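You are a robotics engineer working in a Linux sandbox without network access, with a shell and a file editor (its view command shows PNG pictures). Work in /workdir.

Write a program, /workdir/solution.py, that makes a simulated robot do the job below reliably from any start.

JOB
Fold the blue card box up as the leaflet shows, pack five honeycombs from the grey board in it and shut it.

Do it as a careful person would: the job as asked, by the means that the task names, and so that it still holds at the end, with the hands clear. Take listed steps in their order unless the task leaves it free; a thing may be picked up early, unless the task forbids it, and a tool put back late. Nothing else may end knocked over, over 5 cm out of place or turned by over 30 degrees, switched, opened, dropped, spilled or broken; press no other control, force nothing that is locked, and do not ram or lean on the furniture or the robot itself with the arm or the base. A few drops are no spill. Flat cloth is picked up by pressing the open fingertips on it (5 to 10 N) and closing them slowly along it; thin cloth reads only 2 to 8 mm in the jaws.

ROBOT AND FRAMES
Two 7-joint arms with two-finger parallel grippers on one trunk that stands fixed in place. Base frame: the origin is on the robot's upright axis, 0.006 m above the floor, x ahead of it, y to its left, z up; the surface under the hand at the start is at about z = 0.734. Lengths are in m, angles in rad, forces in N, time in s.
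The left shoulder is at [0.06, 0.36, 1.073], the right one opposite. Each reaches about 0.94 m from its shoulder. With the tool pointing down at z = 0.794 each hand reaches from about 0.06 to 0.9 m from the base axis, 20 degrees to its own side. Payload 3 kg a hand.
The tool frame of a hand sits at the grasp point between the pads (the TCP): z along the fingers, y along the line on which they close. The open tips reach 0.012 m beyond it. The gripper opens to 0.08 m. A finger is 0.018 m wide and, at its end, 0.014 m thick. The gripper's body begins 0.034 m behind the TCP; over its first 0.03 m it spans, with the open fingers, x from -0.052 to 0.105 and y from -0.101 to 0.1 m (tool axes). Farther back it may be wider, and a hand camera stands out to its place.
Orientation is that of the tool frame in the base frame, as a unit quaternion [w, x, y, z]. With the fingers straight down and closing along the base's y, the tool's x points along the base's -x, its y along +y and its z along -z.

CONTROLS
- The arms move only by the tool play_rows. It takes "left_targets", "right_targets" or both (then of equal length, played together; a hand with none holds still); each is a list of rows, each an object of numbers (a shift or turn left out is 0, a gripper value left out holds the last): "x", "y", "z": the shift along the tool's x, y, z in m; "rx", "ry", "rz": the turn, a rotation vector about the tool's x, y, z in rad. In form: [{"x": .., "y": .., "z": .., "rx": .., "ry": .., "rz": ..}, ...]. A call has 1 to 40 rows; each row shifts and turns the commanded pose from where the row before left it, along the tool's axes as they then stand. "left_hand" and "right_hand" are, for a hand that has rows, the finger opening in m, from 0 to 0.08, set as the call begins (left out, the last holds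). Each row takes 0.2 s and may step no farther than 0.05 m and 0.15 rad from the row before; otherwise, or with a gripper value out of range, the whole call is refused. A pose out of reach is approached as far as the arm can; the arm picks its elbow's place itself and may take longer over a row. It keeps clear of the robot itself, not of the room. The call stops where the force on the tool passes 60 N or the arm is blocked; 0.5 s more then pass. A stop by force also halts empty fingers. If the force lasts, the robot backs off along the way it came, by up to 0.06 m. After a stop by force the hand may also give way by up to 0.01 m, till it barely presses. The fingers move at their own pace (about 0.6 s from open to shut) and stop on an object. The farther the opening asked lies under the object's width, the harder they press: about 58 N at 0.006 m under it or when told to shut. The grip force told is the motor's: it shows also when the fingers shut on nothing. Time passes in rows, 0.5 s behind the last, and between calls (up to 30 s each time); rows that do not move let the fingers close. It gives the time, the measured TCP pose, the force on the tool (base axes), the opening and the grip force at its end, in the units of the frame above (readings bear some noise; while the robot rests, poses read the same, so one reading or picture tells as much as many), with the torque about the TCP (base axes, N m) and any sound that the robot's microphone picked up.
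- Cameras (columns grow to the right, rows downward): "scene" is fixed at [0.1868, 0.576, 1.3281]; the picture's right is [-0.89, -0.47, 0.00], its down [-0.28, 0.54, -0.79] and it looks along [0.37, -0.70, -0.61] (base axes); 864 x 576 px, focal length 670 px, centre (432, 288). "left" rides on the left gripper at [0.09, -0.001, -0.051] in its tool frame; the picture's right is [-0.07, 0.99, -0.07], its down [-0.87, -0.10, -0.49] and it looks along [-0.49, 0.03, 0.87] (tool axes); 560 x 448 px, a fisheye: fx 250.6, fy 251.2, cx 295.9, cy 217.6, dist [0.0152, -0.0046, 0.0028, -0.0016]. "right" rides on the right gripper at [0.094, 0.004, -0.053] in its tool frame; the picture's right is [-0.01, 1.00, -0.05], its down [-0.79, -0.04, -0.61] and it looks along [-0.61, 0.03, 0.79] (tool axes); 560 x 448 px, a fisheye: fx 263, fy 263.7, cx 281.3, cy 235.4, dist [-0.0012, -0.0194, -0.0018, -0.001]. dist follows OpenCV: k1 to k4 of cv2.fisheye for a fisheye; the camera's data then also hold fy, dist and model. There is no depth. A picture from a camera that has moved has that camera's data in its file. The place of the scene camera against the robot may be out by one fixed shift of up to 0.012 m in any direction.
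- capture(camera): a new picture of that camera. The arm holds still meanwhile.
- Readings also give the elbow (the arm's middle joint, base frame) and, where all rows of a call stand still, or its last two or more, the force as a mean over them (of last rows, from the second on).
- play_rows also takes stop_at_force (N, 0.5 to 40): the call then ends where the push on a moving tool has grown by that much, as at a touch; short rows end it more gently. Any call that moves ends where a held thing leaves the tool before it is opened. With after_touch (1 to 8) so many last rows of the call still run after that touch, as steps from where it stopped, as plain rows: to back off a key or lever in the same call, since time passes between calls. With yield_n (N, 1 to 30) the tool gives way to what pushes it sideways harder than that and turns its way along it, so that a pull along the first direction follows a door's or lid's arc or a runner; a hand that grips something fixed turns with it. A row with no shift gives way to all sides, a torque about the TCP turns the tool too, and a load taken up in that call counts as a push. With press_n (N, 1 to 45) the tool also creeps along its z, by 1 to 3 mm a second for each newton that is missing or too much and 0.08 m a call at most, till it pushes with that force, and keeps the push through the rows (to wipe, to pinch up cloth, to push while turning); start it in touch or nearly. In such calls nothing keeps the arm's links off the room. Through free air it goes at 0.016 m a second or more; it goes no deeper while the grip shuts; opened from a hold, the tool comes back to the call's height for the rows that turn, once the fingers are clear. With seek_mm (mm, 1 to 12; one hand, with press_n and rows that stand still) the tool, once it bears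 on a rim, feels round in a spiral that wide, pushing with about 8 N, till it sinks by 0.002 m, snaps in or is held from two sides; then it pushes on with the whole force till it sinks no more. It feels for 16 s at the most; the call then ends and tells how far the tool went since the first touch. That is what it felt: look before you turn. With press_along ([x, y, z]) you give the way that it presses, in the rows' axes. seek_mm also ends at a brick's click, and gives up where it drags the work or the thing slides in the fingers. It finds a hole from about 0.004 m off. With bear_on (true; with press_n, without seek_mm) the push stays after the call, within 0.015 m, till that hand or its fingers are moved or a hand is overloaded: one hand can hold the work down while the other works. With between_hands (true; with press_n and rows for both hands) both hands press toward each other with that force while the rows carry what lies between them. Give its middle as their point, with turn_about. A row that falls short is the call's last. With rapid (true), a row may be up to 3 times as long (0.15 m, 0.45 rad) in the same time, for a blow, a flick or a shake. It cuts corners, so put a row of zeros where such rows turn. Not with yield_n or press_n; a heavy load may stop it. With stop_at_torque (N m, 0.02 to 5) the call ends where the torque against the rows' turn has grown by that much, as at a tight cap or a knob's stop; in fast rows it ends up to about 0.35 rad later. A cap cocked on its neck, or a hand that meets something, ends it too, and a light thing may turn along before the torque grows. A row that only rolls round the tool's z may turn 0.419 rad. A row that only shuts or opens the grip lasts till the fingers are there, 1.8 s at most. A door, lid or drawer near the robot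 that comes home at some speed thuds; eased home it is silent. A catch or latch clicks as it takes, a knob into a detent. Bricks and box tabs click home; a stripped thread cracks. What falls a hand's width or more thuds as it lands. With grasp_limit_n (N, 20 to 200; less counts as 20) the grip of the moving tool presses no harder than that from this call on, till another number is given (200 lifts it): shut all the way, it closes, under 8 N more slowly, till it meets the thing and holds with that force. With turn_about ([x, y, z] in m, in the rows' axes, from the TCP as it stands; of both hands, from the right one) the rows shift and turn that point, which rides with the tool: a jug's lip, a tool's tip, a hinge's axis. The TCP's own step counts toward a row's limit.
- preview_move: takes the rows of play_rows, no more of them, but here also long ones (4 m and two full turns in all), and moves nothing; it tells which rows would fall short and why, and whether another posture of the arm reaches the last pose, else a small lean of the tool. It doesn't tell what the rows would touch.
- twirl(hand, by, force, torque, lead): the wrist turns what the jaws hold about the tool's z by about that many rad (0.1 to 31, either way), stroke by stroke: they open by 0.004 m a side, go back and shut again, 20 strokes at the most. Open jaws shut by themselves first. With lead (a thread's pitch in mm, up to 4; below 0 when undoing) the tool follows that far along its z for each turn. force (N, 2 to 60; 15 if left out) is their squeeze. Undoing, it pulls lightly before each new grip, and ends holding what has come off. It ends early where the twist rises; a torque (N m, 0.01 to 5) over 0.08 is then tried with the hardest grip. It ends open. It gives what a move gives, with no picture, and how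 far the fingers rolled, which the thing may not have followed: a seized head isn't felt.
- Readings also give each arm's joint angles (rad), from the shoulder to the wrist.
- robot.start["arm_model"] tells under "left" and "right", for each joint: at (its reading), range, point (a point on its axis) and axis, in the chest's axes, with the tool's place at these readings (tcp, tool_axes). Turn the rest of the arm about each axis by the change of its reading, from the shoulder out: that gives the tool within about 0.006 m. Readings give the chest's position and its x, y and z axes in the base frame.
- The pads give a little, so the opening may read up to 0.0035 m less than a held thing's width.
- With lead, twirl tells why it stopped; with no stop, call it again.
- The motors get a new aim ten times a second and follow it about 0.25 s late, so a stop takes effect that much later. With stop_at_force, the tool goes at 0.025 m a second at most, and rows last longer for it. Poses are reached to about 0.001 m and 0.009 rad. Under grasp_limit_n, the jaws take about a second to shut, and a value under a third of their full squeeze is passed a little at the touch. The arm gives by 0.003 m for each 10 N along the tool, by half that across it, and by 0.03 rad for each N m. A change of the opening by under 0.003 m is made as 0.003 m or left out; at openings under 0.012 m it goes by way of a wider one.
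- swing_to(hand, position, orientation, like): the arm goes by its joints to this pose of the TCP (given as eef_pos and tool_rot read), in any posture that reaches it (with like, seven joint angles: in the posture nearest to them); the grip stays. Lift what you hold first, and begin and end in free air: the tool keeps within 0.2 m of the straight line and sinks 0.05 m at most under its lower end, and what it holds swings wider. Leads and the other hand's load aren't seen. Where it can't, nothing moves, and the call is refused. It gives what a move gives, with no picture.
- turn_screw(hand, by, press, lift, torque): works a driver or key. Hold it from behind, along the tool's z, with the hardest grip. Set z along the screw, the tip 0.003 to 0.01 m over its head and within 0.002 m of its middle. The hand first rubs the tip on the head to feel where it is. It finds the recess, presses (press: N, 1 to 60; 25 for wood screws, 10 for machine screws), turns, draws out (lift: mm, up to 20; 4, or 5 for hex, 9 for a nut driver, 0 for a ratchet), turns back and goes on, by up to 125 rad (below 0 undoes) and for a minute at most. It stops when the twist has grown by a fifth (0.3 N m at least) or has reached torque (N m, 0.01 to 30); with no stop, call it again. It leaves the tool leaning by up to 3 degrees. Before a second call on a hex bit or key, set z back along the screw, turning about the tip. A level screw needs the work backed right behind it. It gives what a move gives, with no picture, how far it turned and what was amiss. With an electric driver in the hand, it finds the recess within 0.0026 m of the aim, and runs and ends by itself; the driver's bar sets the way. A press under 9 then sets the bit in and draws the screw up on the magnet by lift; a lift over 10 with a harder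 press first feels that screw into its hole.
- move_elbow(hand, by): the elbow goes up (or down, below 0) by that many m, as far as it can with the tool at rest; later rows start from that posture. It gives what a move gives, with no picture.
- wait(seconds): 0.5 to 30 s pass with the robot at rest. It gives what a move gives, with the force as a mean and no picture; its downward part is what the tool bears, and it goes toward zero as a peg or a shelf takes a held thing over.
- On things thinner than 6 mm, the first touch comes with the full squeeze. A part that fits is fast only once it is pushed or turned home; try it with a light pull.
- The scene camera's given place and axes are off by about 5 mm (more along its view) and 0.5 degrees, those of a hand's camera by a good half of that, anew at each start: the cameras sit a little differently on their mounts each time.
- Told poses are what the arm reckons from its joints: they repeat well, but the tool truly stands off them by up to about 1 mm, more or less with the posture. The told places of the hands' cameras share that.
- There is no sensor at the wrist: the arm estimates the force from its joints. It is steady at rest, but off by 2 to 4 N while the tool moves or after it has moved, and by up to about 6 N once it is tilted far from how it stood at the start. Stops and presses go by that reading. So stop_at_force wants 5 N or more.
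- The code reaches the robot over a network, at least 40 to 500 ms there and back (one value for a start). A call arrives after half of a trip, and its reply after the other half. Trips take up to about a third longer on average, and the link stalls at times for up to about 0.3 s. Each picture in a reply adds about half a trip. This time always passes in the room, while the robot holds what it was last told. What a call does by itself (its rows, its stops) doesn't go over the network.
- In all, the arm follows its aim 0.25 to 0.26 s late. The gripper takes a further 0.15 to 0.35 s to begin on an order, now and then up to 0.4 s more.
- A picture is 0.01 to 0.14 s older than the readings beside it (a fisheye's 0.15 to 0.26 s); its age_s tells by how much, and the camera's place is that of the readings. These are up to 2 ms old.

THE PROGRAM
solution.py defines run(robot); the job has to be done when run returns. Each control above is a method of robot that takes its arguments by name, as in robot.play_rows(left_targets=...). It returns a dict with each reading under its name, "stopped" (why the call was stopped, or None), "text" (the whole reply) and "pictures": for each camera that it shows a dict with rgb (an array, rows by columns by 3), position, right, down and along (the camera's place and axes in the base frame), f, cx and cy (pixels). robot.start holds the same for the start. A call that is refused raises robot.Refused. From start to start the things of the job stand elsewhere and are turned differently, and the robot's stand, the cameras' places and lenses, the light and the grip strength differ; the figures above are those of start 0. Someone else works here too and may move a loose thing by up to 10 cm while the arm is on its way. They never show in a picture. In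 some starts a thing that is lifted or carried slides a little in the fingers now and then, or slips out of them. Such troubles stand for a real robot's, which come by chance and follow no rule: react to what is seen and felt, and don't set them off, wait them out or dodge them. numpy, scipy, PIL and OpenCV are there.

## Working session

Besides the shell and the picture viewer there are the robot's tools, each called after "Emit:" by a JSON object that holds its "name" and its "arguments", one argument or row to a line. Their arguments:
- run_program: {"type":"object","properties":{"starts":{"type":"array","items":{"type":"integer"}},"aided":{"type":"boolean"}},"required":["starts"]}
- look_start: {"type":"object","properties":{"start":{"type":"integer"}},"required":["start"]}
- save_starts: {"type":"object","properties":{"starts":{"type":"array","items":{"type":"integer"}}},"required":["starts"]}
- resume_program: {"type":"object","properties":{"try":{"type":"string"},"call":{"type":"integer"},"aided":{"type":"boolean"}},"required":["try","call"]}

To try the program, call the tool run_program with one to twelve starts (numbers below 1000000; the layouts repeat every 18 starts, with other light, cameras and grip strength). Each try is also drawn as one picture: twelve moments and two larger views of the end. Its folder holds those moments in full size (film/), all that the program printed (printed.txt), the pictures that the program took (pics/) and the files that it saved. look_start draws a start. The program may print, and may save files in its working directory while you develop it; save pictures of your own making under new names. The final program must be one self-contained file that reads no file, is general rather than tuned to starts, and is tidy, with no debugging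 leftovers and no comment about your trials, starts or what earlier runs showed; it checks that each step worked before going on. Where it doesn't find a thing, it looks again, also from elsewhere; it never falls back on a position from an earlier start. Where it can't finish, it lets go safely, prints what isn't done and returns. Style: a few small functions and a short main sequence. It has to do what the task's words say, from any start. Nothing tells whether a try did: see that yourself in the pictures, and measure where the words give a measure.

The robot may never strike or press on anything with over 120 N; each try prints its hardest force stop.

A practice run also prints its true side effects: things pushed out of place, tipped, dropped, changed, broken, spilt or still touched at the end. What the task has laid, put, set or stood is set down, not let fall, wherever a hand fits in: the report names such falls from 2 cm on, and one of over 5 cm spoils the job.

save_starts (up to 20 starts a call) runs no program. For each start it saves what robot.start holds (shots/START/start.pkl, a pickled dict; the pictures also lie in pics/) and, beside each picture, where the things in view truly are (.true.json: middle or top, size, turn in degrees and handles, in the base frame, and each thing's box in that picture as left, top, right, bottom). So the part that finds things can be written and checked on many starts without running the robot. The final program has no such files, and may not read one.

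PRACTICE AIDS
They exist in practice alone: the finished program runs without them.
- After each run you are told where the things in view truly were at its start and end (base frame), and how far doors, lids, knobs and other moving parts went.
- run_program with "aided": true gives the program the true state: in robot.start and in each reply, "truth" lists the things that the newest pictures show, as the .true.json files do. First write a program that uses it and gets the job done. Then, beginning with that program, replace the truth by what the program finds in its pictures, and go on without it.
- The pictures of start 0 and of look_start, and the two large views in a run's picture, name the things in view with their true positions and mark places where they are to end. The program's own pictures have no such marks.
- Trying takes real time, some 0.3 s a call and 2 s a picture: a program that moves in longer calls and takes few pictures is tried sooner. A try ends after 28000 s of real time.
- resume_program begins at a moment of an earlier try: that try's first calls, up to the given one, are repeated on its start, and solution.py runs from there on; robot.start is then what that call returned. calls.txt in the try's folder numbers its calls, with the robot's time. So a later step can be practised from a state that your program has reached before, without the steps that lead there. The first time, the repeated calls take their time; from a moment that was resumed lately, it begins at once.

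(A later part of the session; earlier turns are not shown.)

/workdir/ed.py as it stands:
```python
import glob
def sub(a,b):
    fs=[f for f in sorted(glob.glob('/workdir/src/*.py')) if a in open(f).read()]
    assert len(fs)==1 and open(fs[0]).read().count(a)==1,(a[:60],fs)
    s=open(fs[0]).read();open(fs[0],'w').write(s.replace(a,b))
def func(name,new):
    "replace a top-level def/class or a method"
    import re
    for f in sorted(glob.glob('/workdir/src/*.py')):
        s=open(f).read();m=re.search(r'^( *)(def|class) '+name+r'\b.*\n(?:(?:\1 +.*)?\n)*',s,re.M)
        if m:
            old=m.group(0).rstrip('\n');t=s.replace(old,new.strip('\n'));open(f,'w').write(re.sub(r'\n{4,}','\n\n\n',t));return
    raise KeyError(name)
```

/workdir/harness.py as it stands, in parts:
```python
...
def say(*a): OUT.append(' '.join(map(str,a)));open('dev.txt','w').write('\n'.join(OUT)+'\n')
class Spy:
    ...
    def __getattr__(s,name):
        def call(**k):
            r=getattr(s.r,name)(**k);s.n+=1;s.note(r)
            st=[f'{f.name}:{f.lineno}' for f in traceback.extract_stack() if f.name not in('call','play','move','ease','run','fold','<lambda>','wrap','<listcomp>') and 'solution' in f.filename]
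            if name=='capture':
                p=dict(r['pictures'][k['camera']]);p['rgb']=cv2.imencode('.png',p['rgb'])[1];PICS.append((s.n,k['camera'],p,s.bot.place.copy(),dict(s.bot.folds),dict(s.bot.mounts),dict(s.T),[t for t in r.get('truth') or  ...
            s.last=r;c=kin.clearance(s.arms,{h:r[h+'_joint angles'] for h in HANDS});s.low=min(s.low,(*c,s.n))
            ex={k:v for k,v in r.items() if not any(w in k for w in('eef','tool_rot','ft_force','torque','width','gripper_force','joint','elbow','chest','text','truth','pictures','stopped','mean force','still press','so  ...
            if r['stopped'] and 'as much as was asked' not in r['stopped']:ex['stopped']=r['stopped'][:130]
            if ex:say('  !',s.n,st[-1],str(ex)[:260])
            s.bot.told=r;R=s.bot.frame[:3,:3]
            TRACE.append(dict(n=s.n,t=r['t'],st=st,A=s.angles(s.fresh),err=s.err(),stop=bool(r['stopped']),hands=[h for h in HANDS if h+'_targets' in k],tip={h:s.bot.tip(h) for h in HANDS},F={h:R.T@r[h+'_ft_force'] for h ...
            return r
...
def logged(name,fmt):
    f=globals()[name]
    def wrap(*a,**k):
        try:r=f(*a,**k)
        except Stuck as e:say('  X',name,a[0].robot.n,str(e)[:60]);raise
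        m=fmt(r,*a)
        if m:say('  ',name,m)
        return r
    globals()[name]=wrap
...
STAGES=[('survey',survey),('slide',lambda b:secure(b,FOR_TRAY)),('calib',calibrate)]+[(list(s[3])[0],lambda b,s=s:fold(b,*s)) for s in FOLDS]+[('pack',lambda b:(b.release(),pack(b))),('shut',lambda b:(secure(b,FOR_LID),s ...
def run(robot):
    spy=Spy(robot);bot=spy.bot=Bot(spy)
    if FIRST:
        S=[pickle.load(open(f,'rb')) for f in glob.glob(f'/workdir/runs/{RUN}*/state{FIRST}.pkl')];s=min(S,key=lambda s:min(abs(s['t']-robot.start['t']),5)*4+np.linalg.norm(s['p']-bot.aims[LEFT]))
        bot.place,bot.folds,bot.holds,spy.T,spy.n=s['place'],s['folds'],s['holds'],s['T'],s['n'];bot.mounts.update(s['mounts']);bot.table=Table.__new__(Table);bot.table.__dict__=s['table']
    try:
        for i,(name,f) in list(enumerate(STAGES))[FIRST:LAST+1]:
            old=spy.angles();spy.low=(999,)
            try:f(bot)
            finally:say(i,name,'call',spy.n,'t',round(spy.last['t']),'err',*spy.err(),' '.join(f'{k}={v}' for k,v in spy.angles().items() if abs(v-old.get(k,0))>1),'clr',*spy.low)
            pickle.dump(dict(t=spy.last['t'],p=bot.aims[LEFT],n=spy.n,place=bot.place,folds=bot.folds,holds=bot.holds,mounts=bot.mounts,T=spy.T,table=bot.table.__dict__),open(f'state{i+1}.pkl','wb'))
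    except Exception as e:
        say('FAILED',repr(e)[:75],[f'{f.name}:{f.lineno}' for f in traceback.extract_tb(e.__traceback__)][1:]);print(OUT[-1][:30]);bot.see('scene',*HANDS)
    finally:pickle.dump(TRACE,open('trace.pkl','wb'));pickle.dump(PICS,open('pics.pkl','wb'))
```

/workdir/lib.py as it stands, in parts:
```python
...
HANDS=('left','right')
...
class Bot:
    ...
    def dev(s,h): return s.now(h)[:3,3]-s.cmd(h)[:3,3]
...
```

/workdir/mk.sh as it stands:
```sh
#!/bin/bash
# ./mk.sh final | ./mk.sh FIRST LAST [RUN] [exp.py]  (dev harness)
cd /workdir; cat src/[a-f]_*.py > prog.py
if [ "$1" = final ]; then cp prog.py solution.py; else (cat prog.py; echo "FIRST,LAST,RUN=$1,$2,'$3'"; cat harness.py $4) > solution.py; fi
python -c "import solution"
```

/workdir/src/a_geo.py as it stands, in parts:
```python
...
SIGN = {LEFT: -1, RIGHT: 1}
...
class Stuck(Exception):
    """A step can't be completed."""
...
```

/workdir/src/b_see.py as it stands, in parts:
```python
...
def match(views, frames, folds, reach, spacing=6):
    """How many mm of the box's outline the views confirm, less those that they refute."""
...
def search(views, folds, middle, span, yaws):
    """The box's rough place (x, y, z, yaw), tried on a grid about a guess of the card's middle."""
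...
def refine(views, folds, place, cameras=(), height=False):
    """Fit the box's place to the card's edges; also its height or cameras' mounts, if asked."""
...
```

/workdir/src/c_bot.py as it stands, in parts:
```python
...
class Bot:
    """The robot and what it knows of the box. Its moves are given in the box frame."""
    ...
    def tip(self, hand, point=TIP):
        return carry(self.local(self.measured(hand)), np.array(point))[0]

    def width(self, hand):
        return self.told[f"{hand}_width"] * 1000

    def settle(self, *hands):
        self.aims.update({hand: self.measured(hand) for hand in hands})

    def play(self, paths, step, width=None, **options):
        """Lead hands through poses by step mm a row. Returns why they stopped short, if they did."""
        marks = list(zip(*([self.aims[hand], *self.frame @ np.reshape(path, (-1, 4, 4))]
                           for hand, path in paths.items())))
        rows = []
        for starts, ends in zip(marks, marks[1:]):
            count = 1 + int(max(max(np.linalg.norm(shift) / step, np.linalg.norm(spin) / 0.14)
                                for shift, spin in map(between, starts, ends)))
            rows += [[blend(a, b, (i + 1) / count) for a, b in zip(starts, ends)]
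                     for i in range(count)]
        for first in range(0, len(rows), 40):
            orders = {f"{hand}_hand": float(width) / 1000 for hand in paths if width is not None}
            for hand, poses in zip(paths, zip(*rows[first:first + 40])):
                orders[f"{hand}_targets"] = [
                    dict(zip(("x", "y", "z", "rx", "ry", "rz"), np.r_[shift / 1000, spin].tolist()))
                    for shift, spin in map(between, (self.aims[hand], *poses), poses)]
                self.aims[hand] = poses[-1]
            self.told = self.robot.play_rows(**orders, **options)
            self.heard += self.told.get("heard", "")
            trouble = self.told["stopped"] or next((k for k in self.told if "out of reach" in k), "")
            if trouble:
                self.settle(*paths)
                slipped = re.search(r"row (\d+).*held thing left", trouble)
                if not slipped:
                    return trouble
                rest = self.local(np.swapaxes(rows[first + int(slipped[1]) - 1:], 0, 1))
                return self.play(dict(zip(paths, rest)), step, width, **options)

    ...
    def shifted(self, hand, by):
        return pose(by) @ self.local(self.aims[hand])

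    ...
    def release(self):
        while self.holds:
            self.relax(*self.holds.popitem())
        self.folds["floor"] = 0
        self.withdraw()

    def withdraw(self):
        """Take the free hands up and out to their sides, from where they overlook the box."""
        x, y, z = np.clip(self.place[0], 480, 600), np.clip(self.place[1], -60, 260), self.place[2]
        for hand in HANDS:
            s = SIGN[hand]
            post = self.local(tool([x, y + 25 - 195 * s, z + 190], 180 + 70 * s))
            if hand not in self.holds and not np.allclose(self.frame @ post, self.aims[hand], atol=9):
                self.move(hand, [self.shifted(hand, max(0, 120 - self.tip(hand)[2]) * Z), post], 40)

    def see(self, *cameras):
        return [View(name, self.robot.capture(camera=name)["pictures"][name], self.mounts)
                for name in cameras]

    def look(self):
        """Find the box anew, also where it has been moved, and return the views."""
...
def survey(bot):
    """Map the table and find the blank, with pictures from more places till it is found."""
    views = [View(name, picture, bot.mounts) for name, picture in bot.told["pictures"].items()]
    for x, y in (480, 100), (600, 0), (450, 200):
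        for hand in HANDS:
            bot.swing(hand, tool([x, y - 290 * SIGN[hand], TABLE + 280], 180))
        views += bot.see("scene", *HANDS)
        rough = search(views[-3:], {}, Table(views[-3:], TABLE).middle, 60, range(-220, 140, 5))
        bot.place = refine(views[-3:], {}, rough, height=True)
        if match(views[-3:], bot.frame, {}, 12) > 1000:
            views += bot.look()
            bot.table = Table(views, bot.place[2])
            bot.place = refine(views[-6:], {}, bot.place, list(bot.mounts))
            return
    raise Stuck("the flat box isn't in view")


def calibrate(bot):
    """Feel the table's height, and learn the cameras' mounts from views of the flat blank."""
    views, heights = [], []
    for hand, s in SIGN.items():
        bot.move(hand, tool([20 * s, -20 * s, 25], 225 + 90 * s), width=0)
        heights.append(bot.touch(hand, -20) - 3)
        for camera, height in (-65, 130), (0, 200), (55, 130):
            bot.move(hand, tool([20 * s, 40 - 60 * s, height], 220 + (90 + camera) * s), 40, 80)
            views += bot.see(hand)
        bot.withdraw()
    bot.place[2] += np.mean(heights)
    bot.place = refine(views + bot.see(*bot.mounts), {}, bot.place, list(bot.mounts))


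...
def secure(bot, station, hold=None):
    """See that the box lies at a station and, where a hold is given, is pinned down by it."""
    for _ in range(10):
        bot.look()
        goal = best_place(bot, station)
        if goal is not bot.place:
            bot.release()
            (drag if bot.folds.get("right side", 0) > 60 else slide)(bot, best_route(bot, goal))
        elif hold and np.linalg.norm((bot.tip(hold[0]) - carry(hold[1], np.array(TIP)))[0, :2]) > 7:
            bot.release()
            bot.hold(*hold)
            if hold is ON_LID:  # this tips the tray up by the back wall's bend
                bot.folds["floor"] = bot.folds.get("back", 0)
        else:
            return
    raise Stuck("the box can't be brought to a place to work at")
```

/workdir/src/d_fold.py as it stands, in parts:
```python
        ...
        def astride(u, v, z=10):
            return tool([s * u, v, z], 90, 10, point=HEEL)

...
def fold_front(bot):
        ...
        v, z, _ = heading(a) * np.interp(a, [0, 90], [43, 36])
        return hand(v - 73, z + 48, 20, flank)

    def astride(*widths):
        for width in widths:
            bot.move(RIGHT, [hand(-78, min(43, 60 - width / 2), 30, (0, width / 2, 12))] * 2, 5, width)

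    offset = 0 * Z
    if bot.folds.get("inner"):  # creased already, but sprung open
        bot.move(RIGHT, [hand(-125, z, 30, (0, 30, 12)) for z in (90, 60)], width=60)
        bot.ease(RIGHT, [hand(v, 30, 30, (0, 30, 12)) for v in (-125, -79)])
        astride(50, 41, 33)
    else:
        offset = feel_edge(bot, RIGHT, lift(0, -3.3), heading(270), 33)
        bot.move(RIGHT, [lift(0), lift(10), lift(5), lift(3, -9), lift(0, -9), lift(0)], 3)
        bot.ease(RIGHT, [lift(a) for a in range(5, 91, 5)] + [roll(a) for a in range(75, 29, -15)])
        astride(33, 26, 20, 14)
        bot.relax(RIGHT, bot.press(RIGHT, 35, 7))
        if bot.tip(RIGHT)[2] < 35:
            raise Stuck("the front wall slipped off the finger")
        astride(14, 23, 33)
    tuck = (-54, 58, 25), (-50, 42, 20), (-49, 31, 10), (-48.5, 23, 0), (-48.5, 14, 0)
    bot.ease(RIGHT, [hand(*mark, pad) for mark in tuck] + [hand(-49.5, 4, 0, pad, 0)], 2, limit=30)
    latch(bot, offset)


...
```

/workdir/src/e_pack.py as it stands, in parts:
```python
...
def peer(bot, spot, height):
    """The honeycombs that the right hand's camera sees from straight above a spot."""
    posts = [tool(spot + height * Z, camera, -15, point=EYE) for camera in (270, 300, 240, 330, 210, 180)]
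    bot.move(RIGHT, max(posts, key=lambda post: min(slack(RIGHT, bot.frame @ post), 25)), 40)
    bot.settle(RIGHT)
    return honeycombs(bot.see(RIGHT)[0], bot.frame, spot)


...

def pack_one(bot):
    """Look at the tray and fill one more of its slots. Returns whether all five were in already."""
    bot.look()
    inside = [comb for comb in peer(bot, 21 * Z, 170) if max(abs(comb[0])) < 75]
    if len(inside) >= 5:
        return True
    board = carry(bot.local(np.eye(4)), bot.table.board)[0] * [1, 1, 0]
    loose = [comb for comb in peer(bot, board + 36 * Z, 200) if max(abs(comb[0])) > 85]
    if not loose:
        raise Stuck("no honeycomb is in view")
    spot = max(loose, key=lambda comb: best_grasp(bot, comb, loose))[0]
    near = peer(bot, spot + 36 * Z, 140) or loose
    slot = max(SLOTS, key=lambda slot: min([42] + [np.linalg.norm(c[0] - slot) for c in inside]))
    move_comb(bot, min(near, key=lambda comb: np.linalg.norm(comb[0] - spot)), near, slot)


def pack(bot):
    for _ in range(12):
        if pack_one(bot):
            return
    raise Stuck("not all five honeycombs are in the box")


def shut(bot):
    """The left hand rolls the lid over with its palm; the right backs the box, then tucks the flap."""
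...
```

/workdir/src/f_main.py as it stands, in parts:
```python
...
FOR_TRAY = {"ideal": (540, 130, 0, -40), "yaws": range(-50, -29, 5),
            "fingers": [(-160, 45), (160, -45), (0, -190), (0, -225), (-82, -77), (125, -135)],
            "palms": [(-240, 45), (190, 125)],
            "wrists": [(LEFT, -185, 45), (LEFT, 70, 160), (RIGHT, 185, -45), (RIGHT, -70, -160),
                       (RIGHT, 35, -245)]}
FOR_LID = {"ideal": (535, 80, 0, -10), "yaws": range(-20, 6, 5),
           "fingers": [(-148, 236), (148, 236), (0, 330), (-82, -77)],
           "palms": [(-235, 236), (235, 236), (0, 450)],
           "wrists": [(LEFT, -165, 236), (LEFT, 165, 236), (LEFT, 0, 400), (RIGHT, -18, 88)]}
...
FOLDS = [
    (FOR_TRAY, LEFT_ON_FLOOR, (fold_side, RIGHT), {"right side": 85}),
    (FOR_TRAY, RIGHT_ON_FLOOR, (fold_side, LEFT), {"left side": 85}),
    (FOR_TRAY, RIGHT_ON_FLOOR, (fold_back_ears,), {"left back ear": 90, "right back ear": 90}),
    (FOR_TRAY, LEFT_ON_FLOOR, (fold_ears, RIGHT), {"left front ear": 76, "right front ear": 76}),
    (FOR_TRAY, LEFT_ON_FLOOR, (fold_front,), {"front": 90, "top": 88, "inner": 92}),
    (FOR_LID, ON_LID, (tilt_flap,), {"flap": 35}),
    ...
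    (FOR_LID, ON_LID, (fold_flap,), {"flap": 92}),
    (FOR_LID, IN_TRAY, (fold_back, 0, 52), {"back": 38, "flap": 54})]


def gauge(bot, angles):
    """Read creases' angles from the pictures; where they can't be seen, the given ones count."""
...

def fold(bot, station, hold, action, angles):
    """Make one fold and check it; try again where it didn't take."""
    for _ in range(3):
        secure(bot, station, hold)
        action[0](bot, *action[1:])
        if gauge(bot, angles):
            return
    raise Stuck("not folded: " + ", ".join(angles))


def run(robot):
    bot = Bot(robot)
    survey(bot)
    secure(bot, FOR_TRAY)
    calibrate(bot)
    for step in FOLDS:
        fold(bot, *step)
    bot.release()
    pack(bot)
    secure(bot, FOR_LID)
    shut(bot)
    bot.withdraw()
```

```bash
cd /workdir && python - <<'E'
from ed import *
sub("for camera in (270, 300, 240, 330, 210, 180)]","for camera in range(340, 180, -30)]")
sub('''    if bot.folds.get("inner"):''','''    if "inner" in bot.folds:''')
sub('''        astride(14, 23, 33)
''','''        bot.folds.update(top=88, inner=92)
        astride(14, 23, 33)
''')
sub('{"front": 90, "top": 88, "inner": 92}','{"front": 90}')
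sub('''                self.settle(*paths)
                slipped''','''                self.settle(*paths)
                if "passed its limit" in trouble:
                    self.settle(*HANDS)
                    raise Stuck(trouble)
                slipped''')
sub('''    def withdraw(self):''','''    def let_go(self):
        """Set down what a hand carries, loosen the grips and get clear."""
        for hand in HANDS:
            if self.told[f"{hand}_gripper_force"] > 10 and 1 < self.width(hand) < 60:
                self.play({hand: self.shifted(hand, -self.tip(hand)[2] * Z)}, 3, stop_at_force=6)
                self.play({hand: [self.shifted(hand, Z)] * 4}, 3, self.width(hand) + 10)
        self.release()

    def withdraw(self):''')
sub('''if self.told[f"{hand}_gripper_force"] > 10 and 1 < self.width(hand) < 60:''','''grips = self.told[f"{hand}_gripper_force"] > 10 and 1 < self.width(hand) < 60
            if grips and hand not in self.holds:''')
func('pack','')
sub("def pack_one(bot):","def pack(bot):")
sub("""    bot.look()
    inside =""","""    bot.release()
    bot.look()
    inside =""")
sub('''    views, heights = [], []
    for hand, s in SIGN.items():''','''    secure(bot, FOR_TRAY)
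    views, heights = [], []
    for hand, s in SIGN.items():''')
sub('''    bot.place = refine(views + bot.see(*bot.mounts), {}, bot.place, list(bot.mounts))
''','''    views += bot.see(*bot.mounts)
    bot.place = refine(views, {}, bot.place, list(bot.mounts))
    return match(views[-3:], bot.frame, {}, 4) > 600
''')
sub('''            return
    raise Stuck("the flat box''','''            return True
    raise Stuck("the flat box''')
func('fold','''
def fold(bot, station, hold, action, angles):
    """Make one fold and tell whether it took."""
    secure(bot, station, hold)
    try:
        action[0](bot, *action[1:])
    except Stuck:
        bot.let_go()
        gauge(bot, angles)
        raise
    return gauge(bot, angles)


def persist(bot, tries, step, *args):
    """Repeat a step till it tells that it has worked, letting go after each mishap."""
    for _ in range(tries):
        try:
            if step(bot, *args):
                return
        except Stuck as trouble:
            print("Mishap:", trouble)
            bot.let_go()
    raise Stuck(f"no success in {tries} tries")
''')
func('run','''
def run(robot):
    bot = Bot(robot)
    steps = [("find the box", 1, survey), ("lay it ready", 3, calibrate),
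             *(("fold the " + " and ".join(step[3]), 4, fold, *step) for step in FOLDS),
             ("pack the honeycombs", 15, pack), ("shut the box", 4, fold, *SHUT)]
    try:
        while steps:
            persist(bot, *steps[0][1:])
            del steps[0]
        print("The box is folded, packed and shut.")
    except (Stuck, robot.Refused) as trouble:
        print(f"Not done ({trouble}):", "; ".join(step[0] for step in steps))
        with suppress(Stuck, robot.Refused):
            bot.let_go()
''')
sub("import re\n","import re\nfrom contextlib import suppress\n")
sub('''{"back": 38, "flap": 54})]
''','''{"back": 38, "flap": 54})]
SHUT = FOR_LID, None, (shut,), {"back": 88, "lid": 92, "flap": 88, "left wing": 90, "right wing": 90}
''')
s=open('harness.py').read()
a=s.index('STAGES=');b=s.index('def run(')
s=s[:a]+'''for n in 'fold','pack','calibrate':logged(n,lambda *a:'')
def print(*a):pass
STAGES=[('survey',survey),('slide',lambda b:0),('calib',lambda b:persist(b,3,calibrate))]+[(list(s[3])[0],lambda b,s=s:persist(b,4,fold,*s)) for s in FOLDS]+[('pack',lambda b:persist(b,15,pack)),('shut',lambda b:persist(b,4,fold,*SHUT))]
'''+s[b:]
s=s.replace("say('  X',name,a[0].robot.n,str(e)[:60]);raise","say('  X',name,a[0].robot.n,str(e)[:60],[f'{f.name}:{f.lineno}' for f in traceback.extract_tb(e.__traceback__) if f.name not in('wrap','fold','move','ease','play')]);raise").replace("'fold','<lambda>'","'fold','persist','<lambda>'")
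s=s.replace("        f=globals()[name]","        f=globals()[name]")
open('harness.py','w').write(s)
E
cat > sm.py <<'E'
import sys,glob,re
for d in sorted(glob.glob(f'runs/{sys.argv[1]}_*')):
    st=int(d.split('start')[1]);print('==',st,'layout',st%18);low=(999,'');ang={};worst=0
    for l in open(d+'/dev.txt'):
        l=l.rstrip()
        if l[0].isdigit():
            m=re.search(r'clr (-?\d+)(.*)',l);low=min(low,(int(m[1]),m[2]+' st'+l.split()[0]));ang.update(re.findall(r'(\w+)=(-?\d+)',l));last=l.split('err')[0]
        elif 'held thing' in l and 'latch' in l or "'click, click'" in l and 'latch' in l: pass
        elif l.startswith('   slide') or l.startswith('   drag'):
            e=re.search(r'err \[(.*)\]',l)[1].split()
            if max(abs(float(x)) for x in e)>6:print(l)
        elif l.startswith('   secure'):
            e=re.search(r'\[(.*)\]',l)[1].split()
            if max(abs(float(x)) for x in e[:2])>3.5:print(l)
        else:print(re.sub(r"stopped in row \d+ |\{'stopped': '|; the comm.*|\(the readings.*",'',l)[:170])
    print('  ',last,'clr',*low,' '.join(f'{k}={v}' for k,v in ang.items() if not 85<=int(v)<=95))
E
./mk.sh 0 15; nproc
```

```text
2
```

Emit:
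{"name": "run_program", "arguments": {
  "starts": [36,37,39,40,41,45],
  "aided": true
}}

```text
start 36: the program ran to its end; ended at 1111 s after 420 calls; force stops 0; side effects: none; picture: runs/058_start36/film.png
truly, at the start (base frame, m): blue card box middle [0.515, 0.005, 0.735], turned -15.0 degrees; honeycomb middle [0.504, -0.368, 0.761], turned 69.0 degrees; blue card box inside top [0.515, 0.007, 0.736], turned -15.0 degrees; honeycomb middle [0.581, -0.25, 0.761], turned -99.0 degrees; honeycomb middle [0.511, -0.232, 0.761], turned 166.0 degrees; honeycomb middle [0.585, -0.38, 0.761], turned -52.0 degrees; honeycomb middle [0.544, -0.289, 0.761], turned -133.0 degrees; grey board middle [0.547, -0.299, 0.743], turned 167.0 degrees; blue card box right side middle [0.615, -0.023, 0.735], turned to 0.0 degrees (shut 90.0, open 0.0); blue card box right back ear middle [0.641, 0.073, 0.735], turned to 0.0 degrees (shut 90.0, open 0.0); blue card box right front ear middle [0.588, -0.121, 0.735], turned to -0.0 degrees (shut 90.0, open 0.0); blue card box back wall middle [0.541, 0.101, 0.735], turned to -0.0 degrees (shut 90.0, open 0.0); blue card box right lid wing middle [0.657, 0.169, 0.735], turned to 0.0 degrees (shut 90.0, open 0.0); blue card box front wall middle [0.489, -0.091, 0.735], turned to -0.0 degrees (shut 90.0, open 0.0); blue card box wall top middle [0.482, -0.116, 0.735], turned to -0.0 degrees (shut 90.0, open 0.0); blue card box lid middle [0.566, 0.191, 0.735], turned to 0.0 degrees (shut 90.0, open 0.0)
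truly, at the end (base frame, m): blue card box middle [0.534, 0.074, 0.735], turned -9.0 degrees; blue card box wall top middle [0.522, 0.001, 0.78], turned to 88.4 degrees (shut 90.0, open 0.0); blue card box front wall middle [0.522, -0.002, 0.758], turned to 89.3 degrees (shut 90.0, open 0.0); blue card box lid flap middle [0.523, 0.009, 0.762], turned to 86.8 degrees (shut 90.0, open 0.0); blue card box inner wall middle [0.523, 0.005, 0.758], turned to 90.7 degrees (shut 90.0, open 0.0); blue card box back wall middle [0.546, 0.15, 0.758], turned to 87.3 degrees (shut 90.0, open 0.0); blue card box lid middle [0.535, 0.08, 0.78], turned to 92.8 degrees (shut 90.0, open 0.0); blue card box right side middle [0.614, 0.06, 0.758], turned to 89.7 degrees (shut 90.0, open 0.0); blue card box left lid wing middle [0.46, 0.09, 0.763], turned to 95.2 degrees (shut 90.0, open 0.0); blue card box left side middle [0.453, 0.086, 0.758], turned to 90.4 degrees (shut 90.0, open 0.0); grey board middle [0.548, -0.299, 0.743], turned 167.0 degrees
truly, parts that move: blue card box right side turns from 90 (shut) to 0 (open) degrees: 0 at the start, 0 to 145.6 on the way, 89.7 at the end; blue card box right back ear turns from 90 (shut) to 0 (open) degrees: 0 at the start, -26.6 to 149.3 on the way, 89.4 at the end; blue card box right front ear turns from 90 (shut) to 0 (open) degrees: -0 at the start, -26.6 to 134.6 on the way, 89.6 at the end; blue card box back wall turns from 90 (shut) to 0 (open) degrees: -0 at the start, -0.1 to 90.6 on the way, 87.3 at the end; blue card box right lid wing turns from 90 (shut) to 0 (open) degrees: 0 at the start, 0 to 157.7 on the way, 93.5 at the end; blue card box front wall turns from 90 (shut) to 0 (open) degrees: -0 at the start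, -0 to 96.8 on the way, 89.3 at the end; blue card box wall top turns from 90 (shut) to 0 (open) degrees: -0 at the start, -0 to 98 on the way, 88.4 at the end; blue card box lid turns from 90 (shut) to 0 (open) degrees: 0 at the start, -3.6 to 92.8 on the way, 92.8 at the end

start 37: the program ran to its end; ended at 1027 s after 441 calls; force stops 0; side effects: none; picture: runs/058_start37/film.png
truly, at the start (base frame, m): blue card box middle [0.577, 0.007, 0.742], turned 19.0 degrees; honeycomb middle [0.626, -0.287, 0.766], turned -172.0 degrees; blue card box inside top [0.576, 0.008, 0.743], turned 19.0 degrees; honeycomb middle [0.6, -0.235, 0.766], turned -107.0 degrees; honeycomb middle [0.571, -0.332, 0.766], turned 107.0 degrees; honeycomb middle [0.72, -0.278, 0.766], turned -35.0 degrees; honeycomb middle [0.697, -0.35, 0.766], turned -64.0 degrees; blue card box back wall middle [0.545, 0.101, 0.742], turned to -0.0 degrees (shut 90.0, open 0.0); blue card box left side middle [0.478, -0.027, 0.742], turned to 0.0 degrees (shut 90.0, open 0.0); blue card box left back ear middle [0.447, 0.066, 0.742], turned to 0.0 degrees (shut 90.0, open 0.0); blue card box right side middle [0.675, 0.041, 0.742], turned to 0.0 degrees (shut 90.0, open 0.0); blue card box right back ear middle [0.643, 0.134, 0.742], turned to 0.0 degrees (shut 90.0, open 0.0); blue card box front wall middle [0.609, -0.087, 0.742], turned to -0.0 degrees (shut 90.0, open 0.0); blue card box lid middle [0.514, 0.19, 0.742], turned to 0.0 degrees (shut 90.0, open 0.0); blue card box left front ear middle [0.512, -0.123, 0.742], turned to -0.0 degrees (shut 90.0, open 0.0); blue card box wall top middle [0.618, -0.112, 0.742], turned to -0.0 degrees (shut 90.0,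 open 0.0)
truly, at the end (base frame, m): blue card box middle [0.534, 0.075, 0.742], turned -10.0 degrees; honeycomb middle [0.532, 0.075, 0.752], turned -10.0 degrees; blue card box inside top [0.534, 0.077, 0.743], turned -10.0 degrees; honeycomb middle [0.513, 0.114, 0.752], turned -69.0 degrees; honeycomb middle [0.573, 0.104, 0.752], turned -69.0 degrees; honeycomb middle [0.501, 0.041, 0.752], turned -69.0 degrees; honeycomb middle [0.572, -0.332, 0.766], turned 107.0 degrees; blue card box lid flap middle [0.572, 0.296, 0.875], turned to 54.9 degrees (shut 90.0, open 0.0); blue card box left lid wing middle [0.487, 0.247, 0.828], turned to 94.3 degrees (shut 90.0, open 0.0); blue card box lid middle [0.563, 0.242, 0.813], turned to 0.2 degrees (shut 90.0, open 0.0); blue card box right lid wing middle [0.636, 0.22, 0.828], turned to 93.3 degrees (shut 90.0, open 0.0); blue card box wall top middle [0.521, 0.003, 0.787], turned to 89.9 degrees (shut 90.0, open 0.0); blue card box front wall middle [0.52, -0.001, 0.765], turned to 89.3 degrees (shut 90.0, open 0.0); blue card box inner wall middle [0.522, 0.006, 0.765], turned to 89.2 degrees (shut 90.0, open 0.0); blue card box back wall middle [0.55, 0.168, 0.756], turned to 37.4 degrees (shut 90.0, open 0.0); blue card box left back ear middle [0.491, 0.158, 0.765], turned to 87.2 degrees (shut 90.0, open 0.0)
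truly, parts that move: blue card box back wall turns from 90 (shut) to 0 (open) degrees: -0 at the start, -0.2 to 79.1 on the way, 37.4 at the end; blue card box left side turns from 90 (shut) to 0 (open) degrees: 0 at the start, 0 to 147.5 on the way, 89.5 at the end; blue card box left back ear turns from 90 (shut) to 0 (open) degrees: 0 at the start, -32 to 148.2 on the way, 87.2 at the end; blue card box right side turns from 90 (shut) to 0 (open) degrees: 0 at the start, 0 to 146.4 on the way, 89.2 at the end; blue card box right back ear turns from 90 (shut) to 0 (open) degrees: 0 at the start, -27.9 to 148.8 on the way, 87.8 at the end; blue card box front wall turns from 90 (shut) to 0 (open) degrees: -0 at the start, -0 to 95.1 on the way, 89.3 at the end; blue card box lid turns from 90 (shut) to 0 (open) degrees: 0 at the start, -2.9 to 9.6 on the way, 0.2 at the end; blue card box left front ear turns from 90 (shut) to 0 (open) degrees: -0 at the start, -32 to 134.6 on the way, 89.6 at the end

start 39: the program ran to its end; ended at 802 s after 308 calls; force stops 1, the hardest at 60 N; side effects: none; picture: runs/058_start39/film.png
truly, at the start (base frame, m): blue card box middle [0.395, 0.293, 0.738], turned 9.0 degrees; honeycomb middle [0.647, -0.04, 0.765], turned -89.0 degrees; blue card box inside top [0.395, 0.294, 0.74], turned 9.0 degrees; honeycomb middle [0.628, 0.027, 0.765], turned -176.0 degrees; honeycomb middle [0.478, 0.017, 0.765], turned -140.0 degrees; honeycomb middle [0.5, -0.035, 0.765], turned -83.0 degrees; honeycomb middle [0.567, -0.013, 0.765], turned 64.0 degrees; blue card box right front ear middle [0.514, 0.209, 0.738], turned to -0.0 degrees (shut 90.0, open 0.0); blue card box right side middle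 [0.498, 0.31, 0.738], turned to 0.0 degrees (shut 90.0, open 0.0); blue card box front wall middle [0.411, 0.195, 0.738], turned to -0.0 degrees (shut 90.0, open 0.0); blue card box wall top middle [0.415, 0.169, 0.738], turned to -0.0 degrees (shut 90.0, open 0.0); grey board middle [0.562, 0.003, 0.747], turned 94.0 degrees; blue card box inner wall middle [0.419, 0.144, 0.738], turned to 0.0 degrees (shut 90.0, open 0.0); blue card box right back ear middle [0.481, 0.407, 0.738], turned to 0.0 degrees (shut 90.0, open 0.0); blue card box left front ear middle [0.309, 0.175, 0.738], turned to -0.0 degrees (shut 90.0, open 0.0); blue card box back wall middle [0.379, 0.391, 0.738], turned to -0.0 degrees (shut 90.0, open 0.0)
truly, at the end (base frame, m): blue card box middle [0.805, 0.072, 0.738], turned -115.0 degrees; honeycomb middle [0.646, -0.039, 0.765], turned -89.0 degrees; blue card box inside top [0.806, 0.071, 0.74], turned -115.0 degrees; honeycomb middle [0.626, 0.027, 0.765], turned -176.0 degrees; honeycomb middle [0.476, 0.017, 0.765], turned -140.0 degrees; honeycomb middle [0.499, -0.036, 0.765], turned -83.0 degrees; honeycomb middle [0.565, -0.013, 0.765], turned 64.0 degrees; grey board middle [0.56, 0.003, 0.747], turned 94.0 degrees; blue card box right front ear middle [0.707, 0.048, 0.769], turned to 79.9 degrees (shut 90.0, open 0.0); blue card box inner wall middle [0.68, 0.13, 0.777], turned to -38.3 degrees (shut 90.0, open 0.0); blue card box wall top middle [0.702, 0.12, 0.769], turned to 12.3 degrees (shut 90.0, open 0.0); blue card box right side middle [0.767, -0.009, 0.759], turned to 69.2 degrees (shut 90.0, open 0.0); blue card box front wall middle [0.719, 0.112, 0.753], turned to 38.8 degrees (shut 90.0, open 0.0); blue card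 box left front ear middle [0.76, 0.163, 0.769], turned to 77.6 degrees (shut 90.0, open 0.0); blue card box right back ear middle [0.845, -0.02, 0.768], turned to 85.9 degrees (shut 90.0, open 0.0); blue card box left side middle [0.843, 0.153, 0.76], turned to 69.9 degrees (shut 90.0, open 0.0)
truly, parts that move: blue card box right front ear turns from 90 (shut) to 0 (open) degrees: -0 at the start, -25.3 to 134.6 on the way, 79.9 at the end; blue card box right side turns from 90 (shut) to 0 (open) degrees: 0 at the start, 0 to 145.1 on the way, 69.2 at the end; blue card box front wall turns from 90 (shut) to 0 (open) degrees: -0 at the start, -0 to 94.8 on the way, 38.8 at the end; blue card box wall top turns from 90 (shut) to 0 (open) degrees: -0 at the start, -8.9 to 125.3 on the way, 12.3 at the end; blue card box inner wall turns from 90 (shut) to 0 (open) degrees: 0 at the start, -38.6 to 123.5 on the way, -38.3 at the end; blue card box right back ear turns from 90 (shut) to 0 (open) degrees: 0 at the start, -25.2 to 148.4 on the way, 85.9 at the end; blue card box left front ear turns from 90 (shut) to 0 (open) degrees: -0 at the start, -27.9 to 130.5 on the way, 77.6 at the end; blue card box back wall turns from 90 (shut) to 0 (open) degrees: -0 at the start, -0 to 13.7 on the way, 1.4 at the end

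start 40: the program ran to its end; ended at 706 s after 294 calls; force stops 0; side effects: cake box lid is still touched; picture: runs/058_start40/film.png
truly, at the start (base frame, m): blue card box middle [0.573, -0.001, 0.736], turned 28.0 degrees; honeycomb middle [0.355, -0.406, 0.762], turned -58.0 degrees; blue card box inside top [0.572, 0.001, 0.737], turned 28.0 degrees; honeycomb middle [0.486, -0.268, 0.762], turned 77.0 degrees; honeycomb middle [0.434, -0.337, 0.762], turned 179.0 degrees; honeycomb middle [0.335, -0.356, 0.762], turned -44.0 degrees; honeycomb middle [0.519, -0.343, 0.762], turned -54.0 degrees; grey board middle [0.423, -0.339, 0.744], turned -65.0 degrees; blue card box left side middle [0.481, -0.049, 0.736], turned to 0.0 degrees (shut 90.0, open 0.0); blue card box left back ear middle [0.435, 0.039, 0.736], turned to 0.0 degrees (shut 90.0, open 0.0); blue card box back wall middle [0.527, 0.087, 0.736], turned to -0.0 degrees (shut 90.0, open 0.0); blue card box left front ear middle [0.528, -0.139, 0.736], turned to -0.0 degrees (shut 90.0, open 0.0); blue card box front wall middle [0.619, -0.089, 0.736], turned to -0.0 degrees (shut 90.0, open 0.0); blue card box wall top middle [0.631, -0.111, 0.736], turned to -0.0 degrees (shut 90.0, open 0.0); blue card box right side middle [0.665, 0.048, 0.736], turned to 0.0 degrees (shut 90.0, open 0.0); blue card box inner wall middle [0.643, -0.134, 0.736], turned to 0.0 degrees (shut 90.0, open 0.0)
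truly, at the end (base frame, m): blue card box middle [0.533, 0.076, 0.749], turned -10.0 degrees; blue card box lid middle [0.566, 0.266, 0.736], turned to 0.0 degrees (shut 90.0, open 0.0); blue card box back wall middle [0.55, 0.173, 0.736], turned to 9.8 degrees (shut 90.0, open 0.0); blue card box left lid wing middle [0.492, 0.282, 0.753], turned to 93.7 degrees (shut 90.0, open 0.0); blue card box right back ear middle [0.602, 0.143, 0.759], turned to 87.8 degrees (shut 90.0, open 0.0); blue card box left back ear middle [0.491, 0.162, 0.758], turned to 87.5 degrees (shut 90.0, open 0.0); blue card box right lid wing middle [0.659, 0.253, 0.736], turned to 0.2 degrees (shut 90.0, open 0.0); blue card box lid flap middle [0.581, 0.351, 0.745], turned to 30.9 degrees (shut 90.0, open 0.0); blue card box right side middle [0.614, 0.066, 0.771], turned to 89.8 degrees (shut 90.0, open 0.0); blue card box left side middle [0.454, 0.094, 0.771], turned to 89.8 degrees (shut 90.0, open 0.0)
truly, parts that move: blue card box left side turns from 90 (shut) to 0 (open) degrees: 0 at the start, 0 to 149 on the way, 89.8 at the end; blue card box left back ear turns from 90 (shut) to 0 (open) degrees: 0 at the start, -38.3 to 148.4 on the way, 87.5 at the end; blue card box back wall turns from 90 (shut) to 0 (open) degrees: -0 at the start, -0.1 to 80.4 on the way, 9.8 at the end; blue card box left front ear turns from 90 (shut) to 0 (open) degrees: -0 at the start, -38.4 to 133.1 on the way, 89.6 at the end; blue card box front wall turns from 90 (shut) to 0 (open) degrees: -0 at the start, -0 to 98.9 on the way, 89.4 at the end; blue card box wall top turns from 90 (shut) to 0 (open) degrees: -0 at the start, -0 to 97.3 on the way, 85.4 at the end; blue card box right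 side turns from 90 (shut) to 0 (open) degrees: 0 at the start, 0 to 146.1 on the way, 89.8 at the end; blue card box inner wall turns from 90 (shut) to 0 (open) degrees: 0 at the start, 0 to 110.9 on the way, 93.6 at the end

start 41: the program ran to its end; ended at 932 s after 399 calls; force stops 0; side effects: none; picture: runs/058_start41/film.png
truly, at the start (base frame, m): blue card box middle [0.485, 0.137, 0.736], turned -53.0 degrees; honeycomb middle [0.464, -0.134, 0.763], turned -85.0 degrees; blue card box inside top [0.486, 0.138, 0.737], turned -53.0 degrees; honeycomb middle [0.501, -0.078, 0.763], turned 9.0 degrees; honeycomb middle [0.491, -0.228, 0.763], turned 23.0 degrees; honeycomb middle [0.572, -0.122, 0.763], turned -167.0 degrees; honeycomb middle [0.422, -0.186, 0.763], turned -81.0 degrees; blue card box right side middle [0.548, 0.055, 0.736], turned to 0.0 degrees (shut 90.0, open 0.0); blue card box front wall middle [0.406, 0.077, 0.736], turned to -0.0 degrees (shut 90.0, open 0.0); blue card box right front ear middle [0.467, -0.007, 0.736], turned to -0.0 degrees (shut 90.0, open 0.0); blue card box back wall middle [0.564, 0.198, 0.736], turned to -0.0 degrees (shut 90.0, open 0.0); blue card box right back ear middle [0.626, 0.115, 0.736], turned to 0.0 degrees (shut 90.0, open 0.0); blue card box wall top middle [0.386, 0.061, 0.736], turned to -0.0 degrees (shut 90.0, open 0.0); blue card box inner wall middle [0.365, 0.046, 0.736], turned to 0.0 degrees (shut 90.0, open 0.0); blue card box left side middle [0.422, 0.22, 0.736], turned to 0.0 degrees (shut 90.0, open 0.0); blue card box left front ear middle [0.341, 0.158, 0.736], turned to -0.0 degrees (shut 90.0, open 0.0)
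truly, at the end (base frame, m): blue card box middle [0.533, 0.064, 0.736], turned -8.0 degrees; blue card box wall top middle [0.523, -0.009, 0.781], turned to 86.5 degrees (shut 90.0, open 0.0); blue card box front wall middle [0.522, -0.012, 0.758], turned to 89.4 degrees (shut 90.0, open 0.0); blue card box lid flap middle [0.524, -0.001, 0.762], turned to 86.5 degrees (shut 90.0, open 0.0); grey board middle [0.491, -0.142, 0.744], turned -36.0 degrees; blue card box inner wall middle [0.523, -0.005, 0.759], turned to 92.5 degrees (shut 90.0, open 0.0); blue card box lid middle [0.534, 0.071, 0.78], turned to 93.0 degrees (shut 90.0, open 0.0); blue card box back wall middle [0.545, 0.14, 0.758], turned to 87.2 degrees (shut 90.0, open 0.0); blue card box right side middle [0.614, 0.052, 0.758], turned to 89.7 degrees (shut 90.0, open 0.0); blue card box left side middle [0.453, 0.076, 0.758], turned to 90.2 degrees (shut 90.0, open 0.0); box leaflet middle [0.943, 0.141, 0.867], turned -88.0 degrees
truly, parts that move: blue card box right side turns from 90 (shut) to 0 (open) degrees: 0 at the start, 0 to 145.6 on the way, 89.7 at the end; blue card box front wall turns from 90 (shut) to 0 (open) degrees: -0 at the start, -0.1 to 96.4 on the way, 89.4 at the end; blue card box right front ear turns from 90 (shut) to 0 (open) degrees: -0 at the start, -26.5 to 132.1 on the way, 89.7 at the end; blue card box back wall turns from 90 (shut) to 0 (open) degrees: -0 at the start, -0.1 to 90.6 on the way, 87.2 at the end; blue card box right back ear turns from 90 (shut) to 0 (open) degrees: 0 at the start, -26.5 to 148.7 on the way, 89.4 at the end; blue card box wall top turns from 90 (shut) to 0 (open) degrees: -0 at the start, -0 to 98 on the way, 86.5 at the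 end; blue card box inner wall turns from 90 (shut) to 0 (open) degrees: 0 at the start, 0 to 109.5 on the way, 92.5 at the end; blue card box left side turns from 90 (shut) to 0 (open) degrees: 0 at the start, 0 to 148.3 on the way, 90.2 at the end

start 45: the program ran to its end; ended at 812 s after 304 calls; force stops 1, the hardest at 60 N; side effects: cake box lid is still touched; picture: runs/058_start45/film.png
truly, at the start (base frame, m): blue card box middle [0.51, 0.278, 0.743], turned -75.0 degrees; honeycomb middle [0.582, -0.042, 0.767], turned 155.0 degrees; blue card box inside top [0.511, 0.278, 0.745], turned -75.0 degrees; honeycomb middle [0.444, -0.068, 0.767], turned 62.0 degrees; honeycomb middle [0.485, -0.12, 0.767], turned -80.0 degrees; honeycomb middle [0.511, -0.042, 0.767], turned 165.0 degrees; honeycomb middle [0.561, 0.006, 0.767], turned 97.0 degrees; blue card box right side middle [0.537, 0.177, 0.743], turned to 0.0 degrees (shut 90.0, open 0.0); blue card box right back ear middle [0.632, 0.204, 0.743], turned to 0.0 degrees (shut 90.0, open 0.0); blue card box back wall middle [0.605, 0.304, 0.743], turned to -0.0 degrees (shut 90.0, open 0.0); blue card box right front ear middle [0.439, 0.15, 0.743], turned to -0.0 degrees (shut 90.0, open 0.0); blue card box front wall middle [0.414, 0.251, 0.743], turned to -0.0 degrees (shut 90.0, open 0.0); blue card box right lid wing middle [0.724, 0.239, 0.743], turned to 0.0 degrees (shut 90.0, open 0.0); blue card box lid middle [0.696, 0.329, 0.743], turned to 0.0 degrees (shut 90.0, open 0.0); blue card box left side middle [0.482, 0.378, 0.743], turned to 0.0 degrees (shut 90.0, open 0.0); blue card box left back ear middle [0.577, 0.404, 0.743], turned to 0.0 degrees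 (shut 90.0, open 0.0)
truly, at the end (base frame, m): blue card box middle [0.467, 0.166, 0.754], turned -20.0 degrees; honeycomb middle [0.444, -0.068, 0.767], turned 62.0 degrees; blue card box lid middle [0.534, 0.347, 0.743], turned to 0.0 degrees (shut 90.0, open 0.0); blue card box back wall middle [0.501, 0.259, 0.743], turned to 8.1 degrees (shut 90.0, open 0.0); blue card box left lid wing middle [0.464, 0.376, 0.76], turned to 93.1 degrees (shut 90.0, open 0.0); blue card box right lid wing middle [0.606, 0.323, 0.76], turned to 93.2 degrees (shut 90.0, open 0.0); blue card box left back ear middle [0.441, 0.257, 0.766], turned to 88.6 degrees (shut 90.0, open 0.0); blue card box right back ear middle [0.546, 0.219, 0.766], turned to 87.2 degrees (shut 90.0, open 0.0); blue card box lid flap middle [0.564, 0.428, 0.753], turned to 31.3 degrees (shut 90.0, open 0.0); blue card box left side middle [0.391, 0.198, 0.776], turned to 89.4 degrees (shut 90.0, open 0.0); blue card box inner wall middle [0.444, 0.105, 0.787], turned to 90.3 degrees (shut 90.0, open 0.0); blue card box wall top middle [0.444, 0.104, 0.809], turned to 88.8 degrees (shut 90.0, open 0.0); grey board middle [0.526, -0.057, 0.75], turned 134.0 degrees; box leaflet middle [0.939, 0.352, 0.874], turned -72.0 degrees
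truly, parts that move: blue card box right side turns from 90 (shut) to 0 (open) degrees: 0 at the start, 0 to 146.4 on the way, 89.6 at the end; blue card box right back ear turns from 90 (shut) to 0 (open) degrees: 0 at the start, -27.9 to 147.6 on the way, 87.2 at the end; blue card box back wall turns from 90 (shut) to 0 (open) degrees: -0 at the start, -0.1 to 8.1 on the way, 8.1 at the end; blue card box right front ear turns from 90 (shut) to 0 (open) degrees: -0 at the start, -27.9 to 137 on the way, 89.6 at the end; blue card box front wall turns from 90 (shut) to 0 (open) degrees: -0 at the start, -0 to 98 on the way, 89.4 at the end; blue card box right lid wing turns from 90 (shut) to 0 (open) degrees: 0 at the start, 0 to 157.2 on the way, 93.2 at the end; blue card box lid turns from 90 (shut) to 0 (open) degrees: 0 at the start, -1 to 7.8 on the way, 0 at the end; blue card box left side turns from 90 (shut) to 0 (open) degrees: 0 at the start, 0 to 146.8 on the way, 89.4 at the end
```

```bash
cd /workdir; python sm.py 058
```

```text
== 36 layout 0
   secure 246 [-5.6  3.2 12.2] -1.1
   secure 270 [-0.2  6.2 -0.8] 0.6
  X pack 353 no honeycomb is between the fingers ['pack:802', 'move_comb:781']
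   15 shut call 420 t 1109  clr 11  l7 hand 159 st7 
== 37 layout 1
  X pack 357 no honeycomb is in view ['pack:798']
  X pack 365 no honeycomb is in view ['pack:798']
  X pack 373 no honeycomb is in view ['pack:798']
  X pack 381 no honeycomb is in view ['pack:798']
  X pack 389 no honeycomb is in view ['pack:798']
  X pack 397 no honeycomb is in view ['pack:798']
  X pack 405 no honeycomb is in view ['pack:798']
  X pack 413 no honeycomb is in view ['pack:798']
  X pack 421 no honeycomb is in view ['pack:798']
  X pack 429 no honeycomb is in view ['pack:798']
  X pack 437 no honeycomb is in view ['pack:798']
FAILED Stuck('no success in 15 tries') ['<lambda>:968', 'persist:903']
   14 pack call 438 t 1027  clr 11  l7 hand 159 st7 FLAP=55 BW=38
== 39 layout 3
  ! 111 relax:389 (right hand): the force on the tool passed its limit at 60 N 
  X fold 111 (right hand): the force on the tool passed  ['let_go:412', 'release:401', 'relax:389']
  X fold 171 (right hand): the force on the tool change ['fold_ears:628']
  X fold 227 the front wall slipped off the finger ['fold_front:678']
   gauge False 258 [54]
  X fold 258 (right hand): the force on the tool change ['fold_front:682']
  ! 272 fold_front:682 (right hand): the held thing left the tool
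  X fold 296 the right hand found nothing under it ['fold_front:683', 'latch:700', 'touch:367']
  X drag 304 the side wall isn't between the fingers ['drag:551']
  X secure 304 the side wall isn't between the fingers ['secure:564', 'drag:551']
  X fold 304 the side wall isn't between the fingers ['secure:564', 'drag:551']
FAILED Stuck('no success in 4 tries') ['<lambda>:968', 'persist:903']
   7 front call 305 t 800  clr 12  l7 hand 287 st7 RFE=80 RS=69 LFE=80 LS=70 FW=39 WT=12 IW=-38 LID=2
== 40 layout 4
  X fold 144 (right hand): the force on the tool change ['fold_ears:628']
   gauge True 228 [11]
  X drag 277 the side wall isn't between the fingers ['drag:551']
  X secure 277 the side wall isn't between the fingers ['secure:564', 'drag:551']
  X fold 277 the side wall isn't between the fingers ['secure:564', 'drag:551']
  ! 290 withdraw:421 {'left hand out of reach, approached as far as the arm can': 'row 3 (row 3: the arm would meet the other arm; short by 0.013 m and 0.0 rad)'}
  X secure 290 left hand out of reach, approached as far as the arm can ['secure:563', 'release:403', 'withdraw:421']
  X fold 290 left hand out of reach, approached as far as the arm can ['secure:563', 'release:403', 'withdraw:421']
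  ! 291 withdraw:421 {'left hand out of reach, approached as far as the arm can': 'row 2 (row 2: the arm would meet the other arm; short by 0.026 m and 0.0 rad)'}
FAILED Stuck('left hand out of reach, approached as far as the arm can') ['<lambda>:968', 'persist:902', 'let_go:412', 'release:403', 'withdraw:421', 'move:354']
   11 right wing call 291 t 705  clr -4  hand l7 290 st11 FLAP=31 BW=10
== 41 layout 5
   slide 21 to [550. 160. 735. -40.] err [-11.1   2.4  -0.3] -1.0
   secure 264 [-0.   5.3  0.1] -0.3
   secure 378 [0.5 4.2 0.1] -0.5
   15 shut call 399 t 932  clr 10  l7 hand 160 st7 
== 45 layout 9
  X fold 104 (left hand): the force on the tool changed ['fold_back_ears:640']
  ! 125 relax:389 (right hand): the force on the tool passed its limit at 60 N 
  X fold 125 (right hand): the force on the tool passed  ['let_go:412', 'release:401', 'relax:389']
   gauge True 243 [47]
  ! 300 withdraw:421 {'left hand out of reach, approached as far as the arm can': 'row 3 (row 3: the arm would meet the other arm; short by 0.022 m and 0.0 rad)'}
  X secure 300 left hand out of reach, approached as far as the arm can ['secure:563', 'release:403', 'withdraw:421']
  X fold 300 left hand out of reach, approached as far as the arm can ['secure:563', 'release:403', 'withdraw:421']
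  ! 301 withdraw:421 {'left hand out of reach, approached as far as the arm can': 'row 2 (row 2: the arm would meet the other arm; short by 0.027 m and 0.0 rad)'}
FAILED Stuck('left hand out of reach, approached as far as the arm can') ['<lambda>:968', 'persist:902', 'let_go:412', 'release:403', 'withdraw:421', 'move:354']
   12 flap call 301 t 810  clr 5  wrist l7 290 st11 FLAP=31 BW=8
```

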